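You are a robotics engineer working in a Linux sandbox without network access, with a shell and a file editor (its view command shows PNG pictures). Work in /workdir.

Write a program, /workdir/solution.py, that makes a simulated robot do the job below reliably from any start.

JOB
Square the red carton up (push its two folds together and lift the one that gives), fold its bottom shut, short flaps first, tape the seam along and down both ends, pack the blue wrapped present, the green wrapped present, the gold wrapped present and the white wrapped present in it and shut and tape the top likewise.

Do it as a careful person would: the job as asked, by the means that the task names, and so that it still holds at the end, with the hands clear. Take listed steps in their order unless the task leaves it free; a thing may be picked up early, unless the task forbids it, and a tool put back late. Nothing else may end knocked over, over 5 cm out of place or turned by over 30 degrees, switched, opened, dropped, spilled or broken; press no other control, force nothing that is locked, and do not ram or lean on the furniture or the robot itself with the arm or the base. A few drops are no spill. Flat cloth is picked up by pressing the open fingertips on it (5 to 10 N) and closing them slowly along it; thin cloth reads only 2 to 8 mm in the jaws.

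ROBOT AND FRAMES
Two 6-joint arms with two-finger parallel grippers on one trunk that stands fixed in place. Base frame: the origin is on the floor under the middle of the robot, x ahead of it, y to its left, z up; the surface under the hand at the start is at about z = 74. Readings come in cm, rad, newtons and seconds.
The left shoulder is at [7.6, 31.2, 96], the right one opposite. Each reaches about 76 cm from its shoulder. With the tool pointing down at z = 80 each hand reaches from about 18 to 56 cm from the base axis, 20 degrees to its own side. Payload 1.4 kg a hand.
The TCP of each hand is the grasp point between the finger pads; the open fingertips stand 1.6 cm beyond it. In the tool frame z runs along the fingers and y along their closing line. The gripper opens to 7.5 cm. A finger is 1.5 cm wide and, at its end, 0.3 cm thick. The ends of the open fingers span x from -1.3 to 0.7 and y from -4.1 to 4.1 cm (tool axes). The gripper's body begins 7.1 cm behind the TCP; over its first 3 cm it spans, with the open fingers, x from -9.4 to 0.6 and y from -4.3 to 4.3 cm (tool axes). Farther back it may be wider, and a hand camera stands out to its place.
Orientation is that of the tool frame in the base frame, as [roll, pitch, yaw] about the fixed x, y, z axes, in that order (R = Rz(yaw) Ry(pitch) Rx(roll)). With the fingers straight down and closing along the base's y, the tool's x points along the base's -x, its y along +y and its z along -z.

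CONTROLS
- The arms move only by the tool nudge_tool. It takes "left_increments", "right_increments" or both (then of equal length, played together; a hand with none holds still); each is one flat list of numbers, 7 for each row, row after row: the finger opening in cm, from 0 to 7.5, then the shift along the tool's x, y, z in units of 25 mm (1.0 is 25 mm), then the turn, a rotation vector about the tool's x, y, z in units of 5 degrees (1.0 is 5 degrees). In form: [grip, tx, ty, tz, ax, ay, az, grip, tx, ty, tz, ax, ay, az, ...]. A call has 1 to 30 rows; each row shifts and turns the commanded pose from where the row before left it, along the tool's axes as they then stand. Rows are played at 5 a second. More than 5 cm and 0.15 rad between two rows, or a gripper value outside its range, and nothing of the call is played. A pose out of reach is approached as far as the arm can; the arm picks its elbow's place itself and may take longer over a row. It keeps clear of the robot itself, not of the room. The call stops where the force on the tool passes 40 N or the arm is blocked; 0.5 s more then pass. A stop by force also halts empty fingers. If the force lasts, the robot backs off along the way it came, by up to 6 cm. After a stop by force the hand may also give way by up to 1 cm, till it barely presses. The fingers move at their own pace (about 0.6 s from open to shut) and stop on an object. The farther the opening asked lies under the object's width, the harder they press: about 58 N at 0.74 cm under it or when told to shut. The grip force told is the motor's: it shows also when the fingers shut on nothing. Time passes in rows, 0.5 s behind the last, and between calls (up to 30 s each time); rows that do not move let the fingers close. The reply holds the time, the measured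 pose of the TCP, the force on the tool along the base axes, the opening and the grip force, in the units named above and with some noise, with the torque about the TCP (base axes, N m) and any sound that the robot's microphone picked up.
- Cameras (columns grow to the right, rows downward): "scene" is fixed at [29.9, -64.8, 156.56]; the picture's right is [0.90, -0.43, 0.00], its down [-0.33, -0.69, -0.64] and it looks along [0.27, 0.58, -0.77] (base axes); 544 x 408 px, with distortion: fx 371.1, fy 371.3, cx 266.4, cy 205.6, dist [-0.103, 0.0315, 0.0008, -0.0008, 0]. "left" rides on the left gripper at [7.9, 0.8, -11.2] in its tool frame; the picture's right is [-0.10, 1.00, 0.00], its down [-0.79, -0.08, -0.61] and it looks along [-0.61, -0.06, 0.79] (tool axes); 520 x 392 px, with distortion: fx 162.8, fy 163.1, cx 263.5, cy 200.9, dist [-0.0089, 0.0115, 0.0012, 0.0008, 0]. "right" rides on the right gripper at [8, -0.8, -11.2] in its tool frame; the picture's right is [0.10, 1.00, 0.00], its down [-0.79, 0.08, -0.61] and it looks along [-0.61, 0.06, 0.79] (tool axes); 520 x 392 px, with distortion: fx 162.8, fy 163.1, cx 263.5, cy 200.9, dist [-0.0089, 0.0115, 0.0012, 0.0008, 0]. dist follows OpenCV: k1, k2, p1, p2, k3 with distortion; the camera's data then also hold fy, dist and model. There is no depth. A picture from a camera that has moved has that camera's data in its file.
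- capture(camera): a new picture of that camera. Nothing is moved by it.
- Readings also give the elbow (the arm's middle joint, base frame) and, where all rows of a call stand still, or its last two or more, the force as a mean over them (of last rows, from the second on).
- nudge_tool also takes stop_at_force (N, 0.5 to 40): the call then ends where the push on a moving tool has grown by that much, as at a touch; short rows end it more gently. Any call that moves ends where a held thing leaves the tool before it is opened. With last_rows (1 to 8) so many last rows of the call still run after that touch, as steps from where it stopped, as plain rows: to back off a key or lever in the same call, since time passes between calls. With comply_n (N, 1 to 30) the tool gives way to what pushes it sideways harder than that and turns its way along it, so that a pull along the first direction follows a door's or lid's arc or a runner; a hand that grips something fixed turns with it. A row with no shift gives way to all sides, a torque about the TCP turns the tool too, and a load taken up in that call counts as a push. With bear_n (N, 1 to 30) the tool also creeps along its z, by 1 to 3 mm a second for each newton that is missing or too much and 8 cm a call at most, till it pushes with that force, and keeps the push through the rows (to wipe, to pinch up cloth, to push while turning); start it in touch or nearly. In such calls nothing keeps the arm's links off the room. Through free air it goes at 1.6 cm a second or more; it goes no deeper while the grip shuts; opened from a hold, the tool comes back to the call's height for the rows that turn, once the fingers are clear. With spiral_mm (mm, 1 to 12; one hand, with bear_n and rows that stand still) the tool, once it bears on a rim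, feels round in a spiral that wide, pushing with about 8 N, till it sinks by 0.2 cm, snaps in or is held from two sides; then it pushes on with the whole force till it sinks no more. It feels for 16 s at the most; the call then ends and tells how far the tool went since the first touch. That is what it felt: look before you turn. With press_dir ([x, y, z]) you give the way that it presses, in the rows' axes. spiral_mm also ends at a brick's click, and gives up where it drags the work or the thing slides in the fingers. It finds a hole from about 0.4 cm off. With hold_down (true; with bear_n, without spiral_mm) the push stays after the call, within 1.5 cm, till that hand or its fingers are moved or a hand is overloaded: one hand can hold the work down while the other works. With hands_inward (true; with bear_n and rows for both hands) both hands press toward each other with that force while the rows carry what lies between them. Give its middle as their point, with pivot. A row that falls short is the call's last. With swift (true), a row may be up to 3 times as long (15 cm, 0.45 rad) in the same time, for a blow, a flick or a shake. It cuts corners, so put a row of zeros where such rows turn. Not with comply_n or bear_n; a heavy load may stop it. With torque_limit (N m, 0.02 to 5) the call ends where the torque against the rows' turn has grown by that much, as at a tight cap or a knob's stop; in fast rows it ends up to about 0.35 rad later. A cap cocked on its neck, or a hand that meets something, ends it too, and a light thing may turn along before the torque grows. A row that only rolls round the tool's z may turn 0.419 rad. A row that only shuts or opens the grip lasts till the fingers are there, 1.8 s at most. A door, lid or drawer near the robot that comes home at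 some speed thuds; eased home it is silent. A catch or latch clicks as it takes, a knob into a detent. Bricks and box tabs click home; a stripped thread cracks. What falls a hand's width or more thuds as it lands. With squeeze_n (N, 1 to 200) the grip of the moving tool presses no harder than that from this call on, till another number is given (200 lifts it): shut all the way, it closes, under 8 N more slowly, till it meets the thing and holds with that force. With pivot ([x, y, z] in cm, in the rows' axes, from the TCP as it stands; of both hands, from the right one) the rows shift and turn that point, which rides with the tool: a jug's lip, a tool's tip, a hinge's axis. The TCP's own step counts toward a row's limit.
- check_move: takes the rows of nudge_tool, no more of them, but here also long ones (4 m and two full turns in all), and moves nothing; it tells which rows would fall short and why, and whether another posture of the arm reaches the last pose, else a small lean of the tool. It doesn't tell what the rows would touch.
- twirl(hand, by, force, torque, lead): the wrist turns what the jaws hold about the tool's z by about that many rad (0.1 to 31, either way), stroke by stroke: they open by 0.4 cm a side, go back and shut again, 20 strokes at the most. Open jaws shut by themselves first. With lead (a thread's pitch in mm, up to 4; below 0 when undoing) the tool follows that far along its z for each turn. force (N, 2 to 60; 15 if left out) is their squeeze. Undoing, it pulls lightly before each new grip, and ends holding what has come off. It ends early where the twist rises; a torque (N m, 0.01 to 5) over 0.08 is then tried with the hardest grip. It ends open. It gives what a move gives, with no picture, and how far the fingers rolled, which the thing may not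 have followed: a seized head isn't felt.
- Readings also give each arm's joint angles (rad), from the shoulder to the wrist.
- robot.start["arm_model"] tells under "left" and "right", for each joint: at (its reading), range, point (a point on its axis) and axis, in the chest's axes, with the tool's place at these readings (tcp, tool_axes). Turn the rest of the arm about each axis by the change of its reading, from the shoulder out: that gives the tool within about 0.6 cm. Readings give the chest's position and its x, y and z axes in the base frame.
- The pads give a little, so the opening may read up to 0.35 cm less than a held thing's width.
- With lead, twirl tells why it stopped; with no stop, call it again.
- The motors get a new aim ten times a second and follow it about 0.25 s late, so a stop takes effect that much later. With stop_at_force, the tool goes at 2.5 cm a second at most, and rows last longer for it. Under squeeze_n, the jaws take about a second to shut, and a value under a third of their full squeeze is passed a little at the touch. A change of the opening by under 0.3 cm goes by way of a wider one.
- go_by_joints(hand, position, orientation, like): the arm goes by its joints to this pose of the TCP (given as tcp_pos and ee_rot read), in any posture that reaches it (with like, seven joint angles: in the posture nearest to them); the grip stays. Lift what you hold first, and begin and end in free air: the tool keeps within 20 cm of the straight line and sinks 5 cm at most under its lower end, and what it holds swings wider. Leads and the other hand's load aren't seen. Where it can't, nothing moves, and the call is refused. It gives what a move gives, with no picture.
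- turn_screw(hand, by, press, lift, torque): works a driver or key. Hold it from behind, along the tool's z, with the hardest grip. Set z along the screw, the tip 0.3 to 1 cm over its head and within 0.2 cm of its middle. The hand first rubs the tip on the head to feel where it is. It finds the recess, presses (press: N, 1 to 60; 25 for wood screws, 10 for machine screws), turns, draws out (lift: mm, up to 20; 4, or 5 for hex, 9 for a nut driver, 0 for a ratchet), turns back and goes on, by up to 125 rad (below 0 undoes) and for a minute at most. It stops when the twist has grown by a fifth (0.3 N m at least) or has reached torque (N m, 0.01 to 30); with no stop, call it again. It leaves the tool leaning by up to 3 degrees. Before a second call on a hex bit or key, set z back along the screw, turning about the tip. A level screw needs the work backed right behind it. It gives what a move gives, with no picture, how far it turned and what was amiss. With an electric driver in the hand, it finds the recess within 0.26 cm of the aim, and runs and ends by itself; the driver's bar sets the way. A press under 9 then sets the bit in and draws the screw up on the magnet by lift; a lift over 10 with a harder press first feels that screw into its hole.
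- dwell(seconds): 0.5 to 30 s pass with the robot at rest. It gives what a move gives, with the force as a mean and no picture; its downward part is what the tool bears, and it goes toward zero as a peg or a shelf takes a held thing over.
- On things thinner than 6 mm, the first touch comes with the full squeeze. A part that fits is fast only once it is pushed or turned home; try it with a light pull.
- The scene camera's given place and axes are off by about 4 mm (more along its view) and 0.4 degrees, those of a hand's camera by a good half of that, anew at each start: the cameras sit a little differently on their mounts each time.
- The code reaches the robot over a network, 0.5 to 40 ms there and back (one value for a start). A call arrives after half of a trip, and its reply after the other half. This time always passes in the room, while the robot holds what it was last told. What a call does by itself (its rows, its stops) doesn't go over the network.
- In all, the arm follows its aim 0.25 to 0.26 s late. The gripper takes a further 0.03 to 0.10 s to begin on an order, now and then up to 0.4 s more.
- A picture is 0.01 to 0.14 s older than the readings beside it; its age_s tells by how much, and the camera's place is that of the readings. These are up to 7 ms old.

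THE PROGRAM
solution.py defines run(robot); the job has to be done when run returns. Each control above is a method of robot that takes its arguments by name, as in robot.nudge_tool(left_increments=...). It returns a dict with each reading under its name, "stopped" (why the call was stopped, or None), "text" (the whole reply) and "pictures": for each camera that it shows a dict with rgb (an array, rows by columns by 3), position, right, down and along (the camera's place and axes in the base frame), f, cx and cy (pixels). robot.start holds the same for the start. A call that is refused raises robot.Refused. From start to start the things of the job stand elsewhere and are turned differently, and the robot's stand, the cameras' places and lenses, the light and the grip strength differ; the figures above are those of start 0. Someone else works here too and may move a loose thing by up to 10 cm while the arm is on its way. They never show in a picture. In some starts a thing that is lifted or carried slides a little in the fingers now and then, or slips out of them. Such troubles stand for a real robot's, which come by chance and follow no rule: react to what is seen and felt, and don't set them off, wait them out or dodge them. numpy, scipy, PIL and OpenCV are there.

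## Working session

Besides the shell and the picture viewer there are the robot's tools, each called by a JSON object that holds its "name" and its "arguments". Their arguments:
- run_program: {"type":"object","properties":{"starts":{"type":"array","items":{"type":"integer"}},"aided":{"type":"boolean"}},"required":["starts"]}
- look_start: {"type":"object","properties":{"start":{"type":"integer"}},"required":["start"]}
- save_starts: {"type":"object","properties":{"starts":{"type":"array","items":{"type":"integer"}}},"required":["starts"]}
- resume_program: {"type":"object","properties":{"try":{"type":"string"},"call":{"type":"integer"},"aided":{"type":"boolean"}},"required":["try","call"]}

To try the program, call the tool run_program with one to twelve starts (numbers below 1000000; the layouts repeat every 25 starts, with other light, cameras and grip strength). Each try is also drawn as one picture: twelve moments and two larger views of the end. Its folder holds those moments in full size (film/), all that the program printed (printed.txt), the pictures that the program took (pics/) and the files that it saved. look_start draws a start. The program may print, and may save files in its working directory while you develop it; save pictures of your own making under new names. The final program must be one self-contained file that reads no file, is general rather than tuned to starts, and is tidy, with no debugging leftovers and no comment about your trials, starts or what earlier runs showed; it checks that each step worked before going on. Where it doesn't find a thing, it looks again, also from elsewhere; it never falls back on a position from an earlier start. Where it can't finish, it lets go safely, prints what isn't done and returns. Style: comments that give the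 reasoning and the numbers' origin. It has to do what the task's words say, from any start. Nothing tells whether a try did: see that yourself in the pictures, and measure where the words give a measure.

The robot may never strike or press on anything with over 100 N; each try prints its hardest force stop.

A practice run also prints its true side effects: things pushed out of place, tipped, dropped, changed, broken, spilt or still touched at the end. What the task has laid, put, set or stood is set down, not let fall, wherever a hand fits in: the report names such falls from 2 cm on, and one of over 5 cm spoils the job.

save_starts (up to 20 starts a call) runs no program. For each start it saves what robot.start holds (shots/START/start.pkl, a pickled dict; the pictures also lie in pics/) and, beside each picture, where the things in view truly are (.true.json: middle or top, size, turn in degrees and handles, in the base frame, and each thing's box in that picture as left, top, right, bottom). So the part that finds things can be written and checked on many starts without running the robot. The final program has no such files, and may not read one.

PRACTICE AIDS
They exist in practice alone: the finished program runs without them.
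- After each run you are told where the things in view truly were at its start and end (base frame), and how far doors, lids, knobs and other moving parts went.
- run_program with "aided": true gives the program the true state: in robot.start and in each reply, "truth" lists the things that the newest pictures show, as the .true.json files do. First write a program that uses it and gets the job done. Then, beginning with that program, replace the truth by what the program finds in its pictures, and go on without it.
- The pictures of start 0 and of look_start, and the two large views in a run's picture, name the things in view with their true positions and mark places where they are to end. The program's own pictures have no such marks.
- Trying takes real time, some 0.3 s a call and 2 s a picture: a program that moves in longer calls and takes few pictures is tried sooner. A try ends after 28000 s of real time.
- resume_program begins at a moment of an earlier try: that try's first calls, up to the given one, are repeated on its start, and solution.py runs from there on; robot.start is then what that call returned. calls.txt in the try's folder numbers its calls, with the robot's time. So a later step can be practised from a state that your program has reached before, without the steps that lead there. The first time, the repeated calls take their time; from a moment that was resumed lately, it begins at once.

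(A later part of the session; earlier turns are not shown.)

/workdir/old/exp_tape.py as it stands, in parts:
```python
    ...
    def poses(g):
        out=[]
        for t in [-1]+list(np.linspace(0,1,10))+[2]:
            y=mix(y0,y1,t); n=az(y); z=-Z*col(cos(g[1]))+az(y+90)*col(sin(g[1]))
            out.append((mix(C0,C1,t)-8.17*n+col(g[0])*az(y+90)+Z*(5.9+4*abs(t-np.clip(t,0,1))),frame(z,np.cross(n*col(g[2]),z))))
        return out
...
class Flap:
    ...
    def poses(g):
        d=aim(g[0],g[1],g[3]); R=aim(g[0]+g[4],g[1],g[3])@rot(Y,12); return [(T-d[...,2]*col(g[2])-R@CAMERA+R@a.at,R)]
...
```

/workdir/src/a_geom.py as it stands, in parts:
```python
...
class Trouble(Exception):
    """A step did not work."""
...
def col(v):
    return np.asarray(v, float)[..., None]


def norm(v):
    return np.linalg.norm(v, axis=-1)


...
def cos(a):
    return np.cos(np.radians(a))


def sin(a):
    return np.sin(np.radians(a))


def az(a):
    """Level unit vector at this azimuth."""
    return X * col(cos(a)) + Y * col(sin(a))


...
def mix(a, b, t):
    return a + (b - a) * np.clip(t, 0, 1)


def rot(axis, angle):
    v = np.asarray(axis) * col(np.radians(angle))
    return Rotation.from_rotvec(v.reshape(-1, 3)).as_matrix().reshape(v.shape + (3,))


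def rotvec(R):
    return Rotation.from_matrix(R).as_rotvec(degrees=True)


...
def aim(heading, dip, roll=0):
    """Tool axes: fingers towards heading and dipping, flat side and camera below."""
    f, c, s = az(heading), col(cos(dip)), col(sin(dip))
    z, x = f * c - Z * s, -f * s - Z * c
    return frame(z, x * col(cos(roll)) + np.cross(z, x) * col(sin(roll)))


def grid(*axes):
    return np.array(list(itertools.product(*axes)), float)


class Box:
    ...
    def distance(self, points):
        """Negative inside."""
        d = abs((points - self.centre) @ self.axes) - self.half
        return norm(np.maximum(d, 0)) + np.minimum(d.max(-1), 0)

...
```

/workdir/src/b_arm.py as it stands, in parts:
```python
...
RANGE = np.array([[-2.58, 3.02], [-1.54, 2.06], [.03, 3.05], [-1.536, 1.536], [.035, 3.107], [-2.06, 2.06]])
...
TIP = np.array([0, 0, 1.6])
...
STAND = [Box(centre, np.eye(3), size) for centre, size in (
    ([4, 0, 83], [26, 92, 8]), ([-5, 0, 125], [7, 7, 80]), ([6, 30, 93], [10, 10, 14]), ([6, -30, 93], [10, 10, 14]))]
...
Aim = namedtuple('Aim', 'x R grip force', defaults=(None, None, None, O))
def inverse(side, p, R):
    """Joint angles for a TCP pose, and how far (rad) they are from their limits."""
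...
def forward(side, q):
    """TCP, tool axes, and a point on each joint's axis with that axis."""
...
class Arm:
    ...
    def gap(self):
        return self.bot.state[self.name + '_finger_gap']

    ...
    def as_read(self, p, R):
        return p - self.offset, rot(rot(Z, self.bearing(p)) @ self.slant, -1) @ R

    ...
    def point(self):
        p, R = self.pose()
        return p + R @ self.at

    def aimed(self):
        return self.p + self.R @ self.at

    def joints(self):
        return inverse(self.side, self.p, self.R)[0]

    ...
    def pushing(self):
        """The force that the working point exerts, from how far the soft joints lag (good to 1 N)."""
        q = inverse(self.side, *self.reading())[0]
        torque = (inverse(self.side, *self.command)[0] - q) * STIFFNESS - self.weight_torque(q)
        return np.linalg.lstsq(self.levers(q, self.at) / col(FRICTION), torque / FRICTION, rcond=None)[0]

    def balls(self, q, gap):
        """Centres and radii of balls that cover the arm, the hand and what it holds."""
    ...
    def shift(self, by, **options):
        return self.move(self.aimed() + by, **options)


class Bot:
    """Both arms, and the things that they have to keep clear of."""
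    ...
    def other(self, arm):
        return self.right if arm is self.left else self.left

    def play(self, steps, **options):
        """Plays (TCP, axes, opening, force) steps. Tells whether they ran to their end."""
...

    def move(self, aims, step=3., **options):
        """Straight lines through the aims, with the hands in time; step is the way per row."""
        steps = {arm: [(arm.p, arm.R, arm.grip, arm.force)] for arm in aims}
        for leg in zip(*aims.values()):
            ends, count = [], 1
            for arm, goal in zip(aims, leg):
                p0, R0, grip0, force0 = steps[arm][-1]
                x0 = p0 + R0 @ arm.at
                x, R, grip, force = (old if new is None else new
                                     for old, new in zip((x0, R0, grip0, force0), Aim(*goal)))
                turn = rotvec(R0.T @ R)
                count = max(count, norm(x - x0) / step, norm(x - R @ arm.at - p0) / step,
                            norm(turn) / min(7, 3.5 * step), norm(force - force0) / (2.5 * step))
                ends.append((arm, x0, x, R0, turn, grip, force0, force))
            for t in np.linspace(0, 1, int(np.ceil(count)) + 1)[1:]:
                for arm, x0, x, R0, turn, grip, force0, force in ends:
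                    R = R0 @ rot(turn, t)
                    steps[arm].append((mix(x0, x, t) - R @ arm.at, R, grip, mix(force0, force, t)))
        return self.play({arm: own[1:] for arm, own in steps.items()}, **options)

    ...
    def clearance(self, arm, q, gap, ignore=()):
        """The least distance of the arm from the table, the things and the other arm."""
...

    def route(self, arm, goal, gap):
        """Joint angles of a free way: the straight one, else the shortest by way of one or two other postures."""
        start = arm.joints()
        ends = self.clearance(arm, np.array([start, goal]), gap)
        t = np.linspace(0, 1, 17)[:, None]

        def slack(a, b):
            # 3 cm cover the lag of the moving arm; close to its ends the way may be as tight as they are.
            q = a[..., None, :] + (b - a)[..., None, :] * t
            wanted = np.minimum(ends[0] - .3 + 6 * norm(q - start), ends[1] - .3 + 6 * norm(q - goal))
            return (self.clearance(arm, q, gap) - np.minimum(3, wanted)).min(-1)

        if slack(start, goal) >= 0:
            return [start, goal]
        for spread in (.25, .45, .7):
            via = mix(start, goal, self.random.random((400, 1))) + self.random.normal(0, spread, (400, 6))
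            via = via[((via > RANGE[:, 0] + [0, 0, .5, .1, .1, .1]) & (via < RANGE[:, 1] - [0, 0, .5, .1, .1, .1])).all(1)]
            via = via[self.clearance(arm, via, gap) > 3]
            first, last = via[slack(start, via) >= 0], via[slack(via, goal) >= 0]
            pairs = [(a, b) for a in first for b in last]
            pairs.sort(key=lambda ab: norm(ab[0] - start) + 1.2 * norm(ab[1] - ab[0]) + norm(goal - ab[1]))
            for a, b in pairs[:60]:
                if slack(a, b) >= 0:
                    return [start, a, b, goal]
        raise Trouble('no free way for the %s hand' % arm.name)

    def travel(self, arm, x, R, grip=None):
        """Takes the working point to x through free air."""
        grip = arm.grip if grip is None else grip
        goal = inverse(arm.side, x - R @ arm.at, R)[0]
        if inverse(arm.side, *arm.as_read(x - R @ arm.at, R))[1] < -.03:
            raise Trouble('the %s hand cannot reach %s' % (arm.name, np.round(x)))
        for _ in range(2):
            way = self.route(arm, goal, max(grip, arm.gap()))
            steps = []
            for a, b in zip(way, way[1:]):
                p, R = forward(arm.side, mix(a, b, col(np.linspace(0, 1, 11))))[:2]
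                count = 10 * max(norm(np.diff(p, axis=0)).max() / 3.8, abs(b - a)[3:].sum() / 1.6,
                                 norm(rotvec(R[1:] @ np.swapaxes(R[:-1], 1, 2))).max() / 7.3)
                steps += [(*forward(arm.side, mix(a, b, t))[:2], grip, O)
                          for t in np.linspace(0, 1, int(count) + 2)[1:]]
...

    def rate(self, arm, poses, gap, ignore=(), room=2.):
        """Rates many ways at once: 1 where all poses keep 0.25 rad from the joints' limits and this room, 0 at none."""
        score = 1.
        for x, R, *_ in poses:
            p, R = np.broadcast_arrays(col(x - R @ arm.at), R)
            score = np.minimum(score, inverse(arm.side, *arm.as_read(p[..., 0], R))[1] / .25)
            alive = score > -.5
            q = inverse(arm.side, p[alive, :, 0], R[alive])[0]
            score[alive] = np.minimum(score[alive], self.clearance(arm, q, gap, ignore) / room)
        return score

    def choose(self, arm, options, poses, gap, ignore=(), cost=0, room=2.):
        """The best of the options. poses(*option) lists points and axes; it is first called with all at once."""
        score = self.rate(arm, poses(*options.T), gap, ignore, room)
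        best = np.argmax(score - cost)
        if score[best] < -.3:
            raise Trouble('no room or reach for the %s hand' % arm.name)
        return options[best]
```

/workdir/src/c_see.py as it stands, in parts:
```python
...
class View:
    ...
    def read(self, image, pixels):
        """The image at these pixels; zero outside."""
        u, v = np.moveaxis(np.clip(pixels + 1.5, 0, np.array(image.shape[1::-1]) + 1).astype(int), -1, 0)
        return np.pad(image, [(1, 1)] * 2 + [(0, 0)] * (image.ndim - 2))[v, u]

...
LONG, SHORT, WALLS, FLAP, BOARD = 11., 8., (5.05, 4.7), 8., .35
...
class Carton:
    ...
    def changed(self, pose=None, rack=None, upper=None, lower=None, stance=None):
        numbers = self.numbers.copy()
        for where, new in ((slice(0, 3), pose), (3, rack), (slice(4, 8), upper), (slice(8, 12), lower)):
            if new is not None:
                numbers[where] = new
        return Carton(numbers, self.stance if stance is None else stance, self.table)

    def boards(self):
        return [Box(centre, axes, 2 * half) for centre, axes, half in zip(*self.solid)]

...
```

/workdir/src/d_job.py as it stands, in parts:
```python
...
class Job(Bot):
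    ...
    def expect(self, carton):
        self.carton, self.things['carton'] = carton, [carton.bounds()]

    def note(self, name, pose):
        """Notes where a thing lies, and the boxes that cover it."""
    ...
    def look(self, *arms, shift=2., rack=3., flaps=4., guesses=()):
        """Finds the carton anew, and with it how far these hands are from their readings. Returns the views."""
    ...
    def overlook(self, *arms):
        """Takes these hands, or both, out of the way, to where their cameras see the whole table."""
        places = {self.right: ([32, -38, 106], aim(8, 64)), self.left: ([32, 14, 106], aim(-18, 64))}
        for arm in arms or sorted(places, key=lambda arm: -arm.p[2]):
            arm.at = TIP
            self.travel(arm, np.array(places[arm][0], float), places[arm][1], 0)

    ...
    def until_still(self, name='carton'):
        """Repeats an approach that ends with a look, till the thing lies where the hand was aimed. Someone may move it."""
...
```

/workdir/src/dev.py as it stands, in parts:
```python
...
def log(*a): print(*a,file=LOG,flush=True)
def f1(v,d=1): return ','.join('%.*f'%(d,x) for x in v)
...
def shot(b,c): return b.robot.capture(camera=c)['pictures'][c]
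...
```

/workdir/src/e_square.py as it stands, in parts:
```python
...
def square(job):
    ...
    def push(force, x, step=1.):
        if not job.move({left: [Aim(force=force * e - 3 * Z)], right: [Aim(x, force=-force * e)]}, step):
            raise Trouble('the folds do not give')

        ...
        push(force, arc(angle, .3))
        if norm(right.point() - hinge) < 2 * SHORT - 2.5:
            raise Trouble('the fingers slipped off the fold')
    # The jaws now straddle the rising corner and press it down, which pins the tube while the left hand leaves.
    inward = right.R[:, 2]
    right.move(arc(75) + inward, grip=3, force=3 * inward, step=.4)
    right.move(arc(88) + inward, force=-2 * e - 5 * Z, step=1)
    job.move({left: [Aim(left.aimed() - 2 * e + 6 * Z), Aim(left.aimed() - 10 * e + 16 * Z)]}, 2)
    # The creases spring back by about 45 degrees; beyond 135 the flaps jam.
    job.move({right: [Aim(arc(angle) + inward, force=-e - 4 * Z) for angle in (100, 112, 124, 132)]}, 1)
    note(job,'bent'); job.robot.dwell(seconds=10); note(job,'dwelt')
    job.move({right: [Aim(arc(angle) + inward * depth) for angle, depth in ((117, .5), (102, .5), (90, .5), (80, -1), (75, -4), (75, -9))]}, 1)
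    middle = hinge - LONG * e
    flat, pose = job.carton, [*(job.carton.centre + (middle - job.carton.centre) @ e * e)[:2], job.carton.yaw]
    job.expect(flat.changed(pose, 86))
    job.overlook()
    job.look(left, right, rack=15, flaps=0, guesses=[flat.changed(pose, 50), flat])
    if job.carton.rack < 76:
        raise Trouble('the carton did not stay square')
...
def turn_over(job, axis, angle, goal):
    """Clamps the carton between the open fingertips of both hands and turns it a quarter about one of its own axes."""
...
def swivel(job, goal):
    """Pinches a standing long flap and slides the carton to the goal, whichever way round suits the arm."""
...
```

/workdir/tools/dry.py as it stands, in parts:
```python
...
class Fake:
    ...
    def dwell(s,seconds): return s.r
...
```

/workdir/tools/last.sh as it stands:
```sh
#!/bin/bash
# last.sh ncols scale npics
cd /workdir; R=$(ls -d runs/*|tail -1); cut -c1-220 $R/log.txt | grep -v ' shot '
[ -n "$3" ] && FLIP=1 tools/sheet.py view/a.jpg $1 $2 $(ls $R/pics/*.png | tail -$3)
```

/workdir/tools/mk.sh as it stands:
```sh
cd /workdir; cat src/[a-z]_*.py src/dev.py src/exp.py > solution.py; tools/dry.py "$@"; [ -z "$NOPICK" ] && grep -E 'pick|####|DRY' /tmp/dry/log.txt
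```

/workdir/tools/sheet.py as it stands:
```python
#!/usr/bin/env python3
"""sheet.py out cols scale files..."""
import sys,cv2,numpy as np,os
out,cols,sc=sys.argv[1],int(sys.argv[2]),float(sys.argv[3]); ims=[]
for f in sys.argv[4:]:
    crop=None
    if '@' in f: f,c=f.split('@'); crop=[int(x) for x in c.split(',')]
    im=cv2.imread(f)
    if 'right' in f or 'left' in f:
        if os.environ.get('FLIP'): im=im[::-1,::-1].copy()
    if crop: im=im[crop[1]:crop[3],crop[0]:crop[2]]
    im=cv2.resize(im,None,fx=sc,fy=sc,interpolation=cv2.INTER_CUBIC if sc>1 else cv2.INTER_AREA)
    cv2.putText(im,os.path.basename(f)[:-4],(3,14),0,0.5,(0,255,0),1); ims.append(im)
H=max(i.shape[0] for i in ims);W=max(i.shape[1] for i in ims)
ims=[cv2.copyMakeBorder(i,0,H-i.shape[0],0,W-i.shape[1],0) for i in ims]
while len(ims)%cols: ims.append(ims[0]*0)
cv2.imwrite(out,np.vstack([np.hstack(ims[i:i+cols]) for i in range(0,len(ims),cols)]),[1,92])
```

```bash
cd /workdir; python3 - <<'E'
s=open('src/e_square.py').read()
s=s.replace("""    # The creases spring back by about 45 degrees; beyond 135 the flaps jam.
""","""    # The creases spring back by 60 degrees, or by 45 once they have been held bent for a while; beyond 135 the flaps jam.
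""").replace("note(job,'bent'); job.robot.dwell(seconds=10); note(job,'dwelt')","job.wait(10)")
open('src/e_square.py','w').write(s)
s=open('src/b_arm.py').read()
s=s.replace("""    def move(self, aims, step=3., **options):""","""    def wait(self, seconds):
        self.state = {**self.state, **self.robot.dwell(seconds=seconds)}

    def move(self, aims, step=3., **options):""")
open('src/b_arm.py','w').write(s)
s=open('src/c_see.py').read()
s=s.replace("""    def boards(self):""","""    def at(self, along=0, across=0, above=0):
        \"\"\"A point from the middle of the standing carton's rim: along the seam, to its left, and upwards.\"\"\"
        return self.rim + az(self.yaw) * col(along) + az(self.yaw + 90) * col(across) + Z * col(above)

    def boards(self):""")
open('src/c_see.py','w').write(s)
E
cat > src/f_shut.py <<'E'


# ---------------------------------------------------------------- folding the flaps
RIGHT, FAR, LEFT, NEAR = range(4)


class Flap:
    """An upper flap of the standing carton. Its angle counts from upright, inwards."""

    def __init__(self, carton, which):
        self.out = az(carton.yaw + 90 * which - 90)
        self.hinge = carton.centre + WALLS[which % 2] * Z + self.out * ((SHORT, LONG)[which % 2] + BOARD / 2)

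    def along(self, angle):
        return Z * col(cos(angle)) - self.out * col(sin(angle))

    def at(self, angle, radius, off=0):
        return self.hinge + self.along(angle) * col(radius) + self.along(angle - 90) * col(off)

    def polar(self, x, off):
        inward, up = (self.hinge - x) @ self.out, (x - self.hinge)[2]
        radius = np.hypot(inward, up)
        return np.degrees(np.arctan2(inward, up) + off / radius), radius


def pinch_left_flap(job, angle, back=0):
    """The left hand's pose at the near end of the left flap; from there it is out of the other hand's way."""
    carton = job.carton
    return (Flap(carton, LEFT).at(angle, 6) - (LONG - 2.4 + back) * az(carton.yaw),
            rot(az(carton.yaw), angle) @ aim(carton.yaw, 12))


def set_flap(job, which, angle):
    upper = job.carton.upper.copy()
    upper[which] = angle
    job.expect(job.carton.changed(upper=upper))


def push_flap(job, which, last, hold):
    """Folds a flap with the right hand's fingertips, while the left hand holds the carton against their push."""
    arm, flap = job.right, Flap(job.carton, which)
    first = job.carton.upper[which]

    def touch(angle, heading, low, steep, off=.5):
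        R = aim(job.carton.yaw + heading, mix(low, steep, angle / last))
        radius = mix(6.6, 5.4, (angle - 45) / 45)
        # Fingers that reach over the flap meet its edge first, so their tips stay that much farther off.
        over = np.clip(-(R[..., 2] * flap.along(angle - 90)).sum(-1) / (R[..., 2] * flap.along(angle)).sum(-1), 0, 1) * (which == FAR)
        return flap.at(angle, radius, off + over * (FLAP - radius)), R

    options = grid(range(60, 91, 10) if which == RIGHT else range(0, 51, 10), range(15, 71, 5), range(30, 76, 5))
    boards = job.carton.boards()
    job.things['others'] = boards[:4 + which] + boards[5 + which:]
    try:
        way = job.choose(arm, options, lambda *way: [touch(first, *way, 3)] + [touch(a, *way) for a in np.linspace(first, min(last, 70) if which == RIGHT else last, 5)],
                         0, ('carton',), abs(options[:, 1] - (65 if which == FAR else 25)) / 100 + abs(options[:, 2] - (35 if which == RIGHT else 55)) / 200, 1.5)
    finally:
        del job.things['others']
    x, R = touch(first, *way, 3)
    job.travel(arm, x + Z * (6 if which == FAR else 2), R, 0)
    arm.move(x, step=1.5)
    moment, before = (36, 27)[which % 2], first - 10          # N cm that bend a long and a short crease
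    for angle in np.r_[first, np.linspace(first + 15, last, int((last - first) / 22) + 1)]:
        for _ in range(3):
            aims = {arm: [], job.left: []}
            for a in np.linspace(before, angle, 3)[1:]:
                x, R = touch(a, *way)
                force = (flap.along(a + 90) * moment / norm(x - flap.hinge) - flap.along(a) * cos(min(a, 90))) * mix(.3, 1, (a - first) / 15)
                aims[arm].append(Aim(x, R, force=force))
                aims[job.left].append(Aim(force=-hold * Z - force * [1, 1, 0]))
            job.move(aims, .7)
            got, radius = flap.polar(arm.point(), (x - flap.hinge) @ flap.along(angle - 90))
            note(job, '   th %.0f got %.0f r %.1f M %.0f/%.0f' % (angle, got, radius, moment, arm.pushing() @ flap.along(got + 90) * radius), f1(job.left.point() - job.left.aimed()))
            if angle > first:
                moment = np.clip(arm.pushing() @ flap.along(got + 90) * radius + .3 * (angle - got), 15, 60)
            before = angle
            if radius < 3:
                raise Trouble('the fingers slid down the flap')
            if got > angle - 7:
                break
        else:
            raise Trouble('a flap does not fold')
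    return lambda angle, off: touch(angle, *way, off)


def shut(job):
    left, right = job.left, job.right
    left.at = right.at = TIP
    job.overlook(right)
    for _ in job.until_still():
        job.travel(left, *pinch_left_flap(job, job.carton.upper[LEFT], 7), 4)
        job.look(left, right, shift=.7)
    first = job.carton.upper[LEFT]
    left.move(*pinch_left_flap(job, first, 4))
    left.move(*pinch_left_flap(job, first), step=1)
    left.move(grip=0)
    left.move(force=-8 * Z, step=1)
    job.look(right, shift=.5)
    for which in (NEAR, FAR):
        touch = push_flap(job, which, 122, 8)
        note(job, 'bent')
        job.wait(DW[which])
        note(job, 'held')
        job.move({right: [touch(95, 1), touch(70, 2)], left: [Aim(force=-8 * Z)] * 2}, 1)
        note(job, 'let go')
        right.shift(9 * Z)
        set_flap(job, which, 85)
        job.look(right, shift=.5, flaps=[3, 15, 3, 15])
    job.wait(20)
    note(job, 'later')
DW={NEAR:10,FAR:30}
E
cat > src/exp.py <<'E'
RESUME=('046_start113','end'); LAST=None
PLAN=[('survey',survey),('square',square),('turn1',lambda b:turn_over(b,X,-90,np.array([43,-10,-95.]))),('swivel',lambda b:swivel(b,np.array([45,-19,-10.]))),('end',lambda b:0),('shut',shut)]
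E
tools/mk.sh
```

```text
resume at call 88
  line 1271 touch = push_flap(job, which, 122, 8)
  line 1231 job.travel(arm, x + Z * (6 if which == FAR else 2), R, 0)
  line 361 raise Trouble('the %s hand cannot reach %s' % (arm.name, np.round(x)))
 Trouble('the right hand cannot reach [ 59. -21. 104.]')
   pick push_flap right 1.00 [30. 25. 65.]
   pick push_flap right 1.00 [ 0. 55. 60.]
```

```bash
cd /workdir; python3 - <<'E'
s=open('src/f_shut.py').read()
a=s.index("    options = grid(range(60, 91, 10)"); b=s.index("    moment, before =")
s=s[:a]+'''    def ready(*way):
        x, R = touch(first, *way, 2.5)
        return x + Z * (4 if which == FAR else 0), R

    options = grid(range(60, 91, 10) if which == RIGHT else range(0, 51, 10), range(15, 71, 5), range(30, 76, 5))
    boards = job.carton.boards()
    job.things['carton'] = boards[:4 + which] + boards[5 + which:]
    way = job.choose(arm, options, lambda *way: [ready(*way)] + [touch(a, *way) for a in np.linspace(first, 70 if which == RIGHT else last, 5)],
                     0, (), abs(options[:, 1] - (65 if which == FAR else 25)) / 100 + abs(options[:, 2] - (35 if which == RIGHT else 55)) / 200, 1.5)
    job.expect(job.carton)
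    job.travel(arm, *ready(*way), 0)
    arm.move(*touch(first, *way, 2), step=1.5)
'''+s[b:]
open('src/f_shut.py','w').write(s)
E
tools/mk.sh
```

```text
resume at call 88
  line 1272 touch = push_flap(job, which, 122, 8)
  line 1232 job.travel(arm, *ready(*way), 0)
  line 371 if self.play({arm: steps}):
 Trouble('the right hand cannot reach [ 20. -39. 145.]')
   pick push_flap right 0.99 [20. 25. 55.]
```

```bash
cd /workdir; python3 - <<'E'
s=open('src/b_arm.py').read()
a=s.index("        for spread in (.25, .45, .7):"); b=s.index("            first, last = via[")
s=s[:a]+'''        # First tried are the hand drawn back or lifted from either end, then postures at random.
        p, R = forward(arm.side, np.array([start, goal]))[:2]
        off = grid((0, 5, 10), (0, 5, 10, 16), (0, 8))[:, None]
        p = p + off[..., 1:2] * Z - off[..., :1] * R[..., 2] + off[..., 2:] * arm.side * Y
        drawn = inverse(arm.side, p, np.broadcast_to(R, p.shape + (3,)))[0].reshape(-1, 6)
        for count, spread in ((0, 0), (300, .25), (400, .45), (400, .7)):
            via = np.vstack([drawn, mix(start, goal, self.random.random((count, 1))) + self.random.normal(0, spread, (count, 6))])
            via = via[((via > RANGE[:, 0] + [0, 0, .7, .1, .1, .1]) & (via < RANGE[:, 1] - [0, 0, .3, .1, .1, .1])).all(1)]
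            via = via[(norm(inverse(arm.side, *forward(arm.side, via)[:2])[0] - via) < .01) & (self.clearance(arm, via, gap) > 2)]
'''+s[b:]
open('src/b_arm.py','w').write(s)
E
tools/mk.sh
```

```text
resume at call 88
  line 1277 touch = push_flap(job, which, 122, 8)
  line 1237 job.travel(arm, *ready(*way), 0)
  line 368 way = self.route(arm, goal, max(grip, arm.gap()))
  line 359 raise Trouble('no free way for the %s hand' % arm.name)
 Trouble('no free way for the right hand')
   pick push_flap right 0.99 [20. 25. 55.]
```

```bash
cd /workdir; cat > tools/dry_patch.py <<'E'
_route=Bot.route
def why(s,arm,q,gap):
    c,r=arm.balls(q,gap); out=[('table',c[:,2]-s.table-r)]+[(k,b.distance(c)-r) for k,bs in {**s.things,'stand':STAND}.items() for b in bs]
    o=s.other(arm); out+=[('arm%d'%i,norm(c-a)-b-r) for i,(a,b) in enumerate(zip(*o.balls(o.joints(),o.grip)))]
    k,d=min(out,key=lambda x:x[1].min()); return '%s/ball%d %.1f'%(k,d.argmin(),d.min())
def route(s,arm,goal,gap):
    try: return _route(s,arm,goal,gap)
    except Trouble: log('DRY route',[why(s,arm,mix(arm.joints(),goal,t),gap) for t in (0,.2,.4,.6,.7,.8,.9,1)]); raise
Bot.route=route
_choose=Bot.choose
def choose(s,arm,options,poses,gap,ignore=(),cost=0,room=2.):
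    sc=s.rate(arm,poses(*options.T),gap,ignore,room); k=np.argmax(sc-cost)
    if sc[k]<.4:
        T=s.things; s.things={a:b for a,b in T.items() if a not in ignore}
        log('DRY why',*['[m%.2f %s]'%(m,why(s,arm,q,gap)) for q,m in [inverse(arm.side,*arm.as_read(x-R@arm.at,R)) for x,R,*_ in poses(*options[k])]]); s.things=T
    return _choose(s,arm,options,poses,gap,ignore,cost,room)
Bot.choose=choose
E
tools/mk.sh
```

```text
resume at call 88
  line 1277 touch = push_flap(job, which, 122, 8)
  line 1237 job.travel(arm, *ready(*way), 0)
  line 368 way = self.route(arm, goal, max(grip, arm.gap()))
  line 359 raise Trouble('no free way for the %s hand' % arm.name)
 Trouble('no free way for the right hand')
   pick choose right 0.99 [20. 25. 55.]
DRY route ['stand/ball22 7.1', 'stand/ball22 6.6', 'carton/ball0 4.2', 'carton/ball0 0.6', 'carton/ball0 -0.1', 'carton/ball0 -0.8', 'carton/ball1 0.3', 'arm19/ball12 1.5']
```

```bash
cd /workdir; python3 - <<'E'
s=open('src/b_arm.py').read()
a=s.index("    def route(self"); b=s.index("    def rate(self")
s=s[:a]+'''    def route(self, arm, goal, gap):
        """Joint angles of a free way, straight or else by one or two other postures, and the room that it keeps."""
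        start = arm.joints()
        ends = self.clearance(arm, np.array([start, goal]), gap)
        t = np.linspace(0, 1, 17)[:, None]

        def slack(a, b, room):
            # Close to its ends the way may be as tight as they are.
            q = a[..., None, :] + (b - a)[..., None, :] * t
            wanted = np.minimum(ends[0] - .3 + 2 * room * norm(q - start), ends[1] - .3 + 2 * room * norm(q - goal))
            return (self.clearance(arm, q, gap) - np.minimum(room, wanted)).min(-1)

        if slack(start, goal, 3) >= 0:
            return [start, goal], 3
        # First tried are the hand drawn back or lifted from either end, then postures at random.
        p, R = forward(arm.side, np.array([start, goal]))[:2]
        off = grid((0, 5, 10), (0, 5, 10, 16), (0, 8))[:, None]
        p = p + off[..., 1:2] * Z - off[..., :1] * R[..., 2] + off[..., 2:] * arm.side * Y
        drawn = inverse(arm.side, p, np.broadcast_to(R, p.shape + (3,)))[0].reshape(-1, 6)
        # 3 cm cover the lag of an arm at full speed.
        for count, spread, room in ((0, 0, 3), (300, .25, 3), (0, 0, 1.3), (400, .3, 1.3), (600, .6, 1.3), (600, .4, .5)):
            via = np.vstack([drawn, mix(start, goal, self.random.random((count, 1))) + self.random.normal(0, spread, (count, 6))])
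            via = via[((via > RANGE[:, 0] + [0, 0, .7, .1, .1, .1]) & (via < RANGE[:, 1] - [0, 0, .3, .1, .1, .1])).all(1)]
            via = via[(norm(inverse(arm.side, *forward(arm.side, via)[:2])[0] - via) < .01) & (self.clearance(arm, via, gap) > room)]
            first, last = via[slack(start, via, room) >= 0], via[slack(via, goal, room) >= 0]
            pairs = [(a, b) for a in first for b in last]
            pairs.sort(key=lambda ab: norm(ab[0] - start) + 1.2 * norm(ab[1] - ab[0]) + norm(goal - ab[1]))
            for a, b in pairs[:60]:
                if slack(a, b, room) >= 0:
                    return [start, a, b, goal], room
        raise Trouble('no free way for the %s hand' % arm.name)

    def travel(self, arm, x, R, grip=None):
        """Takes the working point to x through free air."""
        grip = arm.grip if grip is None else grip
        goal = inverse(arm.side, x - R @ arm.at, R)[0]
        if inverse(arm.side, *arm.as_read(x - R @ arm.at, R))[1] < -.08:
            raise Trouble('the %s hand cannot reach %s' % (arm.name, np.round(x)))
        for _ in range(2):
            way, room = self.route(arm, goal, max(grip, arm.gap()))
            steps = []
            for a, b in zip(way, way[1:]):
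                p, R = forward(arm.side, mix(a, b, col(np.linspace(0, 1, 11))))[:2]
                count = 10 * max(norm(np.diff(p, axis=0)).max() / (.8 + room), abs(b - a)[3:].sum() / 1.6,
                                 norm(rotvec(R[1:] @ np.swapaxes(R[:-1], 1, 2))).max() / 7.3)
                steps += [(*forward(arm.side, mix(a, b, t))[:2], grip, O)
                          for t in np.linspace(0, 1, int(count) + 2)[1:]]
            if self.play({arm: steps}):
                return
        raise Trouble('the %s hand was stopped on its way' % arm.name)

'''+s[b:]
open('src/b_arm.py','w').write(s)
E
tools/mk.sh
```

```text
resume at call 88
dry ok sim 44 cpu 3.1
   pick choose right 0.99 [20. 25. 55.]
   pick choose right 1.00 [ 0. 50. 60.]
```

{"name": "resume_program", "arguments": {"try": "046_start113", "call": 88, "aided": true}}

```text
start 113: the program ran to its end; ended at 218 s after 37 calls; force stops 0; side effects: gift carton left bottom is still touched; picture: runs/047_start113/film.png
truly, at the start (base frame, cm): wrapped present middle [41.9, 3.3, 75.9], turned -7.0 degrees; red carton inside top [42.3, -13.9, 82.3], turned -84.0 degrees; wrapped present middle [38.7, 16.1, 76.0], turned 124.0 degrees; wrapped present middle [63.2, 6.8, 75.7], turned -67.0 degrees; wrapped present middle [53.8, 6.9, 76.0], turned -3.0 degrees; red carton left bottom flap middle [37.7, -11.4, 74.8], turned to 0.0 degrees (shut 90.0, open 0.0); red carton front bottom flap middle [37.7, -14.4, 74.2], turned to 0.0 degrees (shut 90.0, open 0.0); red carton back bottom flap middle [39.4, -30.3, 75.1], turned to 0.0 degrees (shut 90.0, open 0.0); red carton left wall middle [46.4, -10.4, 74.8], turned to 2.0 degrees (shut 90.0, open 0.0); red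 carton back wall middle [48.5, -29.3, 75.1], turned to 178.0 degrees (shut 90.0, open 0.0); red carton left top flap middle [55.1, -9.5, 74.8], turned to 0.0 degrees (shut 90.0, open 0.0); red carton front top flap middle [55.8, -12.5, 74.2], turned to 0.0 degrees (shut 90.0, open 0.0); red carton back top flap middle [57.5, -28.4, 75.1], turned to 0.0 degrees (shut 90.0, open 0.0)
truly, at the end (base frame, cm): red carton middle [49.7, -12.3, 87.1], turned 173.0 degrees; wrapped present middle [41.9, 4.8, 75.9], turned -4.0 degrees; red carton inside top [48.6, -20.4, 91.6], turned 173.0 degrees; wrapped present middle [38.7, 16.1, 76.0], turned 124.0 degrees; wrapped present middle [63.2, 6.8, 75.7], turned -67.0 degrees; wrapped present middle [53.8, 6.9, 76.0], turned -3.0 degrees; red carton left bottom flap middle [56.5, -21.1, 94.9], turned to 39.9 degrees (shut 90.0, open 0.0); red carton left wall middle [59.0, -21.7, 87.1], turned to 84.8 degrees (shut 90.0, open 0.0); red carton right bottom flap middle [36.9, -18.8, 95.9], turned to 1.4 degrees (shut 90.0, open 0.0); red carton front bottom flap middle [49.7, -12.1, 96.3], turned to -1.5 degrees (shut 90.0, open 0.0); red carton right wall middle [36.8, -18.8, 87.1], turned to 84.8 degrees (shut 90.0, open 0.0); red carton back bottom flap middle [46.2, -28.3, 96.3], turned to -0.1 degrees (shut 90.0, open 0.0); red carton left top flap middle [58.9, -21.7, 78.4], turned to 1.3 degrees (shut 90.0, open 0.0); red carton back wall middle [46.2, -28.2, 87.1], turned to 95.2 degrees (shut 90.0, open 0.0); red carton right top flap middle [36.8, -18.8, 78.4], turned to 0.0 degrees (shut 90.0, open 0.0); red carton front top flap middle [49.6, -12.3, 78.0], turned to 0.8 degrees (shut 90.0, open 0.0)
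truly, parts that move: red carton left bottom flap turns from 90 (shut) to 0 (open) degrees: 0 at the start, 0 to 41.9 on the way, 39.9 at the end; red carton front bottom flap turns from 90 (shut) to 0 (open) degrees: 0 at the start, -2.1 to 0.2 on the way, -1.5 at the end; red carton back bottom flap turns from 90 (shut) to 0 (open) degrees: 0 at the start, -0.1 to 0 on the way, -0.1 at the end; red carton left wall turns from 90 (shut) to 0 (open) degrees: 2 at the start, 2 to 135 on the way, 84.8 at the end; red carton back wall turns from 90 (shut) to 0 (open) degrees: 178 at the start, 45 to 178 on the way, 95.2 at the end; red carton left top flap turns from 90 (shut) to 0 (open) degrees: 0 at the start, 0 to 2.1 on the way, 1.3 at the end; red carton front top flap turns from 90 (shut) to 0 (open) degrees: 0 at the start, 0 to 0.8 on the way, 0.8 at the end; red carton back top flap turns from 90 (shut) to 0 (open) degrees: 0 at the start, 0 to 0.2 on the way, 0.2 at the end
```

```bash
cd /workdir; tools/last.sh 3 0.9 6 | cut -c1-150
```

```text
== end 88 t159
== shut 88 t159
93 see 44.4,-19.1,87.0/-8 r92 f-0,0,-0,-0 q0.80 128/150 73/91 96/118 l 0.2,0.1,-1.1,3.6,1.9,-2.2 r -0.2,0.2,-0.5,-0.5,1.3,2.4 T 44.8,-19.0,87.1/172 r9
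99 see 44.8,-19.1,87.0/-8 r82 f-0,-0,-0,3 q0.75 104/133 99/126 r -0.5,0.1,-0.3,-0.5,2.1,4.0 T 46.5,-19.2,87.1/171 r81  
   pick push_flap right 1.00 [20. 25. 55.]
102    th 3 got 2 r 6.4 M 27/6 -1.3,1.2,-5.2 T 46.5,-19.2,87.1/171 r81 
103    th 18 got 20 r 6.4 M 27/7 -1.8,1.1,-5.6 T 47.7,-19.4,87.1/171 r81 
104    th 38 got 40 r 5.7 M 15/6 -1.5,1.3,-5.6 T 49.3,-19.6,87.1/172 r81 
105    th 59 got 65 r 5.1 M 15/6 -1.4,1.4,-5.6 T 50.5,-19.9,87.1/172 r82 
106    th 80 got 95 r 4.4 M 15/3 -1.3,1.3,-5.4 T 50.9,-19.9,87.1/172 r82 
107    th 101 got 119 r 4.4 M 15/5 -1.2,1.4,-5.4 T 52.3,-20.2,87.1/173 r82 
108    th 122 got 126 r 4.8 M 15/18 -0.9,1.6,-5.3 T 52.5,-20.1,87.1/173 r83 rb9
108 bent T 52.5,-20.1,87.1/173 r83 rb9
109 held T 52.5,-20.1,87.1/173 r83 rb9
110 let go T 53.2,-20.4,87.1/173 r83 
113 see 52.3,-19.7,87.0/-5 r82 f3,1,-0,85 q0.69 105/140 69/103 r -0.3,0.0,-0.5,-2.7,2.1,3.0 T 53.2,-20.4,87.1/173 r83  2s
   pick push_flap right 1.00 [ 0. 35. 60.]
116    th 1 got -1 r 7.5 M 27/10 -0.9,1.5,-5.3 T 52.1,-20.4,87.1/173 r83 lb4
117    th 16 got 19 r 6.9 M 27/18 -0.4,1.7,-4.9 T 49.8,-20.4,87.1/173 r83 lb7
118    th 37 got 30 r 7.3 M 17/26 -0.7,1.6,-5.1 T 48.0,-20.2,87.1/173 r84 lb9
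119    th 37 got 32 r 7.3 M 28/32 -0.5,1.7,-5.1 T 48.0,-20.2,87.1/173 r84 lb11
120    th 58 got 67 r 6.7 M 34/33 -0.6,1.6,-5.1 T 48.0,-20.2,87.1/173 r84 lb41
121    th 79 got 73 r 5.9 M 31/40 -0.7,1.5,-5.2 T 48.0,-20.3,87.1/173 r85 lb42
122    th 101 got 89 r 4.2 M 42/34 -1.2,1.2,-5.3 T 48.0,-20.2,87.1/173 r85 lb40
123    th 101 got 89 r 4.2 M 38/30 -1.2,1.2,-5.3 T 48.0,-20.2,87.1/173 r85 lb40
124    th 101 got 90 r 4.1 M 33/25 -1.2,1.2,-5.3 T 48.0,-20.2,87.1/173 r85 lb40
TROUBLE a flap does not fold
```

View /workdir/view/a.jpg

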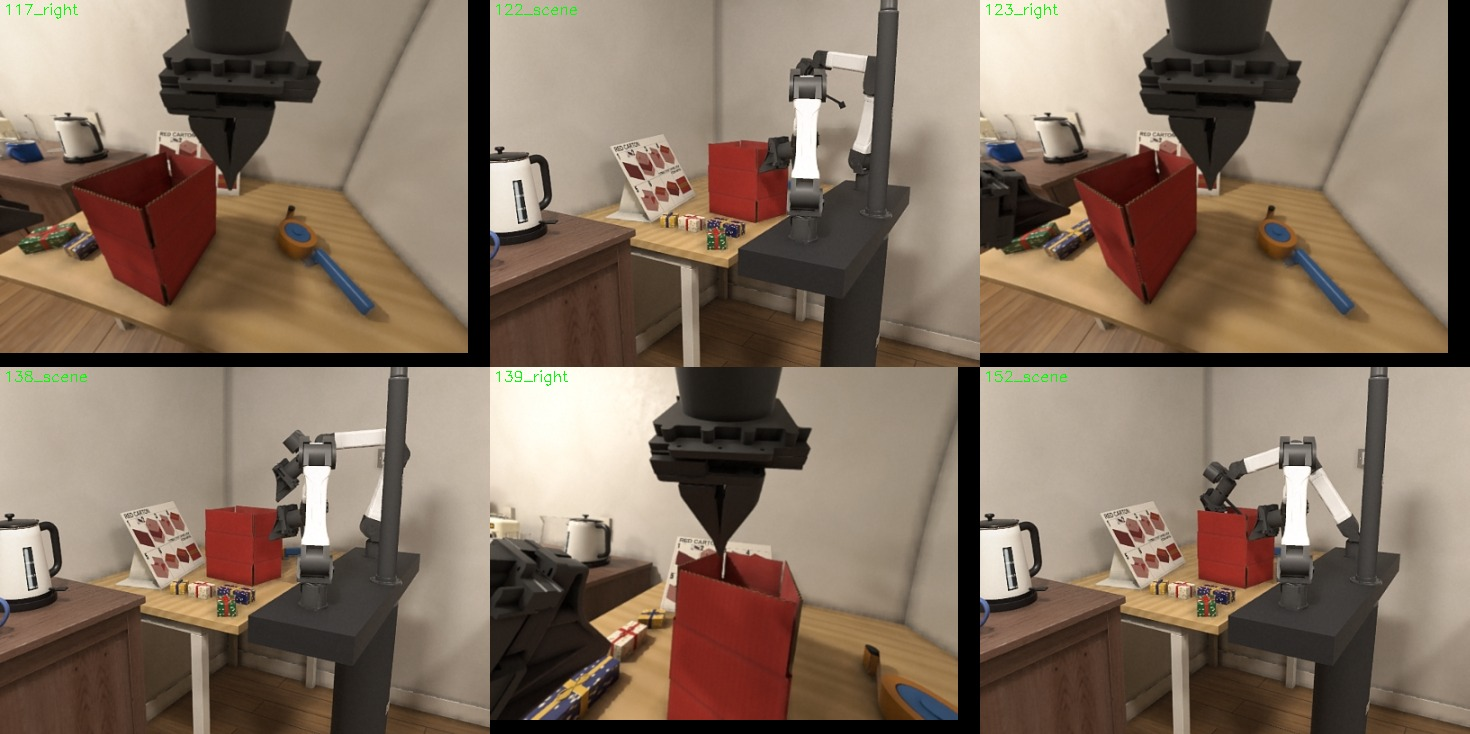

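```bash
cd /workdir; python3 - <<'E'
s=open('src/f_shut.py').read()
a=s.index("def pinch_left_flap")
s=s[:a]+'''def set_flap(job, which, angle):
    upper = job.carton.upper.copy()
    upper[which] = angle
    job.expect(job.carton.changed(upper=upper))


def pinch(job, arm, angle, along, dip, back=0):
    """A hand's pose on the long flap at its side, with the fingers in the flap's plane."""
    carton = job.carton
    R = rot(az(carton.yaw), arm.side * angle) @ aim(carton.yaw, dip)
    return Flap(carton, 1 + arm.side).at(angle, 5.9) + az(carton.yaw) * col(along) - back * R[..., 2], R


def hold_carton(job, arm, along, dip):
    """Pinches the long flap at this hand's side and presses it down; the light carton would else slide or tip."""
    def way(back):
        return pinch(job, arm, job.carton.upper[1 + arm.side], along, dip, back)

    arm.at = TIP
    for _ in job.until_still():
        job.travel(arm, *way(7), 4)
        job.look(arm, shift=.7)
    arm.move(*way(4))
    arm.move(*way(0), step=1)
    arm.move(grip=0)
    arm.move(force=-3 * Z)
    if (arm.point() - arm.aimed())[2] < -1.2:
        raise Trouble('the flap was missed')
    arm.move(force=-HOLD * Z, step=1)


def let_go(arm, back=7):
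    arm.move(force=O)
    arm.move(grip=3)
    arm.shift(-back * arm.R[:, 2], step=1.5)


def push_flap(job, arm, which, last):
    """Folds a flap with the fingertips, while the other hand holds the carton against their push."""
    flap, other = Flap(job.carton, which), job.other(arm)
    first = job.carton.upper[which]

    def touch(angle, heading, low, steep, off=.5):
        R = aim(job.carton.yaw - arm.side * heading, mix(low, steep, angle / last))
        radius = mix(6.6, 5.4, (angle - 45) / 45)
        # Fingers that reach over the flap meet its edge first, so their tips stay that much farther off.
        over = np.clip(-(R[..., 2] * flap.along(angle - 90)).sum(-1) / (R[..., 2] * flap.along(angle)).sum(-1), 0, 1) * (which == FAR)
        return flap.at(angle, radius, off + over * (FLAP - radius)), R

    def ready(*way):
        x, R = touch(first, *way, 2.5)
        return x + Z * (4 if which == FAR else 0), R

    options = grid(range(60, 91, 10) if which == RIGHT else range(0, 51, 10), range(15, 71, 5), range(30, 76, 5))
    wish = {RIGHT: (70, 20, 35), FAR: (10, 65, 60), NEAR: (20, 25, 55)}[which]
    arm.at, boards = TIP, job.carton.boards()
    job.things['carton'] = boards[:4 + which] + boards[5 + which:]
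    way = job.choose(arm, options, lambda *way: [ready(*way)] + [touch(a, *way) for a in np.linspace(first, 70 if which == RIGHT else last, 5)],
                     0, (), abs(options - wish) @ [.002, .01, .005], 1.5)
    job.expect(job.carton)
    job.travel(arm, *ready(*way), 0)
    job.look(arm, shift=.5)
    flap = Flap(job.carton, which)
    arm.move(*touch(first, *way, 2), step=1.5)
    moment, before = (36, 27)[which % 2], first - 10          # N cm that bend a long and a short crease
    for angle in np.r_[first, np.linspace(first + 15, last, int((last - first) / 22) + 1)]:
        for _ in range(3):
            aims = {arm: [], other: []}
            for a in np.linspace(before, angle, 3)[1:]:
                x, R = touch(a, *way)
                force = (flap.along(a + 90) * moment / norm(x - flap.hinge) - flap.along(a) * cos(min(a, 90))) * mix(.3, 1, (a - first) / 15)
                aims[arm].append(Aim(x, R, force=force))
                aims[other].append(Aim(force=-HOLD * Z - force * [1, 1, 0]))
            job.move(aims, .7)
            got, radius = flap.polar(arm.point(), (x - flap.hinge) @ flap.along(angle - 90))
            note(job, '   th %.0f got %.0f r %.1f M %.0f/%.0f' % (angle, got, radius, moment, arm.pushing() @ flap.along(got + 90) * radius), f1(other.point() - other.aimed()))
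            if angle > first:
                moment = np.clip(arm.pushing() @ flap.along(got + 90) * radius + .3 * (angle - got), 15, 60)
            before = angle
            if radius < 3:
                raise Trouble('the fingers slid down the flap')
            if got > angle - 7:
                break
        else:
            raise Trouble('a flap does not fold')
    return lambda angle, off: touch(angle, *way, off)


def fold_short(job, arm, which):
    touch = push_flap(job, arm, which, 122)
    note(job, 'bent')
    job.wait(DW[which])
    note(job, 'held')
    job.move({arm: [touch(95, 1), touch(70, 2)], job.other(arm): [Aim(force=-HOLD * Z)] * 2}, 1)
    note(job, 'let go')
    arm.shift(7 * Z)
    set_flap(job, which, 85)


def shut(job):
    left, right = job.left, job.right
    hold_carton(job, right, 1, 45)
    fold_short(job, left, NEAR)
    hold_carton(job, left, 2.4 - LONG, 12)
    let_go(right)
    fold_short(job, right, FAR)
    job.wait(20)
    note(job, 'later')
    shot(job,'right')
DW={NEAR:10,FAR:30}
'''
s=s.replace("RIGHT, FAR, LEFT, NEAR = range(4)\n","RIGHT, FAR, LEFT, NEAR = range(4)\nHOLD = 8                                  # presses the carton onto the table, for about 4 N of friction\n")
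open('src/f_shut.py','w').write(s)
E
tools/mk.sh
```

```text
resume at call 88
dry ok sim 50 cpu 2.7
   pick choose left 0.81 [20. 25. 50.]
   pick choose right 1.00 [10. 50. 60.]
```

{"name": "resume_program", "arguments": {"try": "046_start113", "call": 88, "aided": true}}

```text
start 113: the program ran to its end; ended at 207 s after 31 calls; force stops 0; side effects: gift carton back bottom is still touched; picture: runs/048_start113/film.png
truly, at the start (base frame, cm): wrapped present middle [41.9, 3.3, 75.9], turned -7.0 degrees; red carton inside top [42.3, -13.9, 82.3], turned -84.0 degrees; wrapped present middle [38.7, 16.1, 76.0], turned 124.0 degrees; wrapped present middle [63.2, 6.8, 75.7], turned -67.0 degrees; wrapped present middle [53.8, 6.9, 76.0], turned -3.0 degrees; red carton left bottom flap middle [37.7, -11.4, 74.8], turned to 0.0 degrees (shut 90.0, open 0.0); red carton front bottom flap middle [37.7, -14.4, 74.2], turned to 0.0 degrees (shut 90.0, open 0.0); red carton back bottom flap middle [39.4, -30.3, 75.1], turned to 0.0 degrees (shut 90.0, open 0.0); red carton left wall middle [46.4, -10.4, 74.8], turned to 2.0 degrees (shut 90.0, open 0.0); red carton back wall middle [48.5, -29.3, 75.1], turned to 178.0 degrees (shut 90.0, open 0.0); red carton left top flap middle [55.1, -9.5, 74.8], turned to 0.0 degrees (shut 90.0, open 0.0); red carton front top flap middle [55.8, -12.5, 74.2], turned to 0.0 degrees (shut 90.0, open 0.0); red carton back top flap middle [57.5, -28.4, 75.1], turned to 0.0 degrees (shut 90.0, open 0.0)
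truly, at the end (base frame, cm): red carton middle [50.5, -12.1, 87.9], turned 172.0 degrees; wrapped present middle [41.9, 4.8, 75.9], turned -4.0 degrees; wrapped present middle [38.7, 16.1, 76.0], turned 124.0 degrees; wrapped present middle [63.2, 6.8, 75.7], turned -67.0 degrees; wrapped present middle [53.8, 6.9, 76.0], turned -3.0 degrees; red carton back bottom flap middle [43.9, -27.6, 96.3], turned to -1.1 degrees (shut 90.0, open 0.0); red carton right bottom flap middle [36.2, -18.5, 96.2], turned to 1.3 degrees (shut 90.0, open 0.0); red carton back wall middle [44.0, -27.1, 87.1], turned to 106.5 degrees (shut 90.0, open 0.0); red carton right wall middle [36.2, -18.1, 87.5], turned to 73.5 degrees (shut 90.0, open 0.0); red carton front bottom flap middle [50.5, -12.4, 97.0], turned to -1.1 degrees (shut 90.0, open 0.0); red carton left bottom flap middle [58.2, -21.5, 96.2], turned to 1.3 degrees (shut 90.0, open 0.0); red carton left wall middle [58.3, -21.1, 87.5], turned to 73.5 degrees (shut 90.0, open 0.0); red carton right top flap middle [36.2, -17.6, 78.8], turned to -0.0 degrees (shut 90.0, open 0.0); red carton back top flap middle [44.0, -26.7, 78.0], turned to -1.5 degrees (shut 90.0, open 0.0); red carton front top flap middle [50.6, -11.7, 78.7], turned to 0.2 degrees (shut 90.0, open 0.0); blue tape gun middle [54.3, -56.7, 76.9], turned 30.0 degrees
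truly, parts that move: red carton left bottom flap turns from 90 (shut) to 0 (open) degrees: 0 at the start, 0 to 1.4 on the way, 1.3 at the end; red carton front bottom flap turns from 90 (shut) to 0 (open) degrees: 0 at the start, -1.2 to 0 on the way, -1.1 at the end; red carton back bottom flap turns from 90 (shut) to 0 (open) degrees: 0 at the start, -4.7 to 0 on the way, -1.1 at the end; red carton left wall turns from 90 (shut) to 0 (open) degrees: 2 at the start, 2 to 91.5 on the way, 73.5 at the end; red carton back wall turns from 90 (shut) to 0 (open) degrees: 178 at the start, 88.5 to 178 on the way, 106.5 at the end; red carton left top flap turns from 90 (shut) to 0 (open) degrees: 0 at the start, 0 to 1.4 on the way, 1.3 at the end; red carton front top flap turns from 90 (shut) to 0 (open) degrees: 0 at the start, 0 to 0.6 on the way, 0.2 at the end; red carton back top flap turns from 90 (shut) to 0 (open) degrees: 0 at the start, -1.8 to 1.7 on the way, -1.5 at the end
```

```bash
cd /workdir; tools/last.sh 3 0.7 3 | cut -c1-150
```

```text
== end 88 t159
== shut 88 t159
91 see 46.3,-19.2,87.0/-8 r94 f-0,-0,3,-1 q0.65 101/130 113/191 r -0.3,0.0,0.2,-6.6,2.2,1.4 T 44.8,-19.0,87.1/172 r92  2s
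   pick push_flap left 0.66 [20. 25. 50.]
99 see 44.9,-19.4,87.0/-8 r91 f-0,0,2,-1 q0.73 105/135 31/42 l 0.0,0.1,-0.2,1.6,1.7,-1.7 T 45.0,-18.6,87.2/172 r91 bb-4 
101    th -1 got -0 r 6.7 M 27/7 -0.3,-0.1,-0.1 T 45.3,-18.7,87.2/172 r88 bb-4
102    th 14 got 21 r 6.3 M 27/10 -0.4,0.1,-0.2 T 47.1,-19.2,87.2/172 r75 bb-4
103    th 36 got 38 r 5.8 M 15/9 -0.3,-0.0,-0.2 T 48.2,-19.8,87.2/172 r66 bb-4
104    th 57 got 64 r 5.3 M 15/9 -0.2,-0.0,-0.1 T 49.1,-20.5,87.1/172 r58 bb-5
105    th 79 got 87 r 4.8 M 15/12 -0.2,-0.0,-0.1 T 49.2,-20.6,87.2/172 r57 bb-4
106    th 100 got 89 r 5.1 M 15/29 -0.2,-0.1,-0.1 T 49.5,-20.9,87.1/172 r54 bb-4 rb3
107    th 100 got 143 r 4.8 M 33/9 -0.2,-0.1,-0.1 T 49.8,-21.2,87.2/172 r52 bb-4 rb4
108    th 122 got 150 r 5.1 M 15/2 -0.2,-0.3,-0.1 T 50.0,-21.6,87.2/172 r48 bb-3 rb4
108 bent T 50.0,-21.6,87.2/172 r48 bb-3 rb4
109 held T 50.1,-21.6,87.2/172 r48 bb-3 rb4
110 let go T 49.0,-20.7,87.4/172 r59 
114 see 45.4,-19.0,87.0/-8 r79 f1,0,0,85 q0.64 110/143 107/184 l -0.1,0.4,-0.1,0.7,2.1,-0.6 T 47.2,-19.6,87.5/172 r74  
TROUBLE the flap was missed
```

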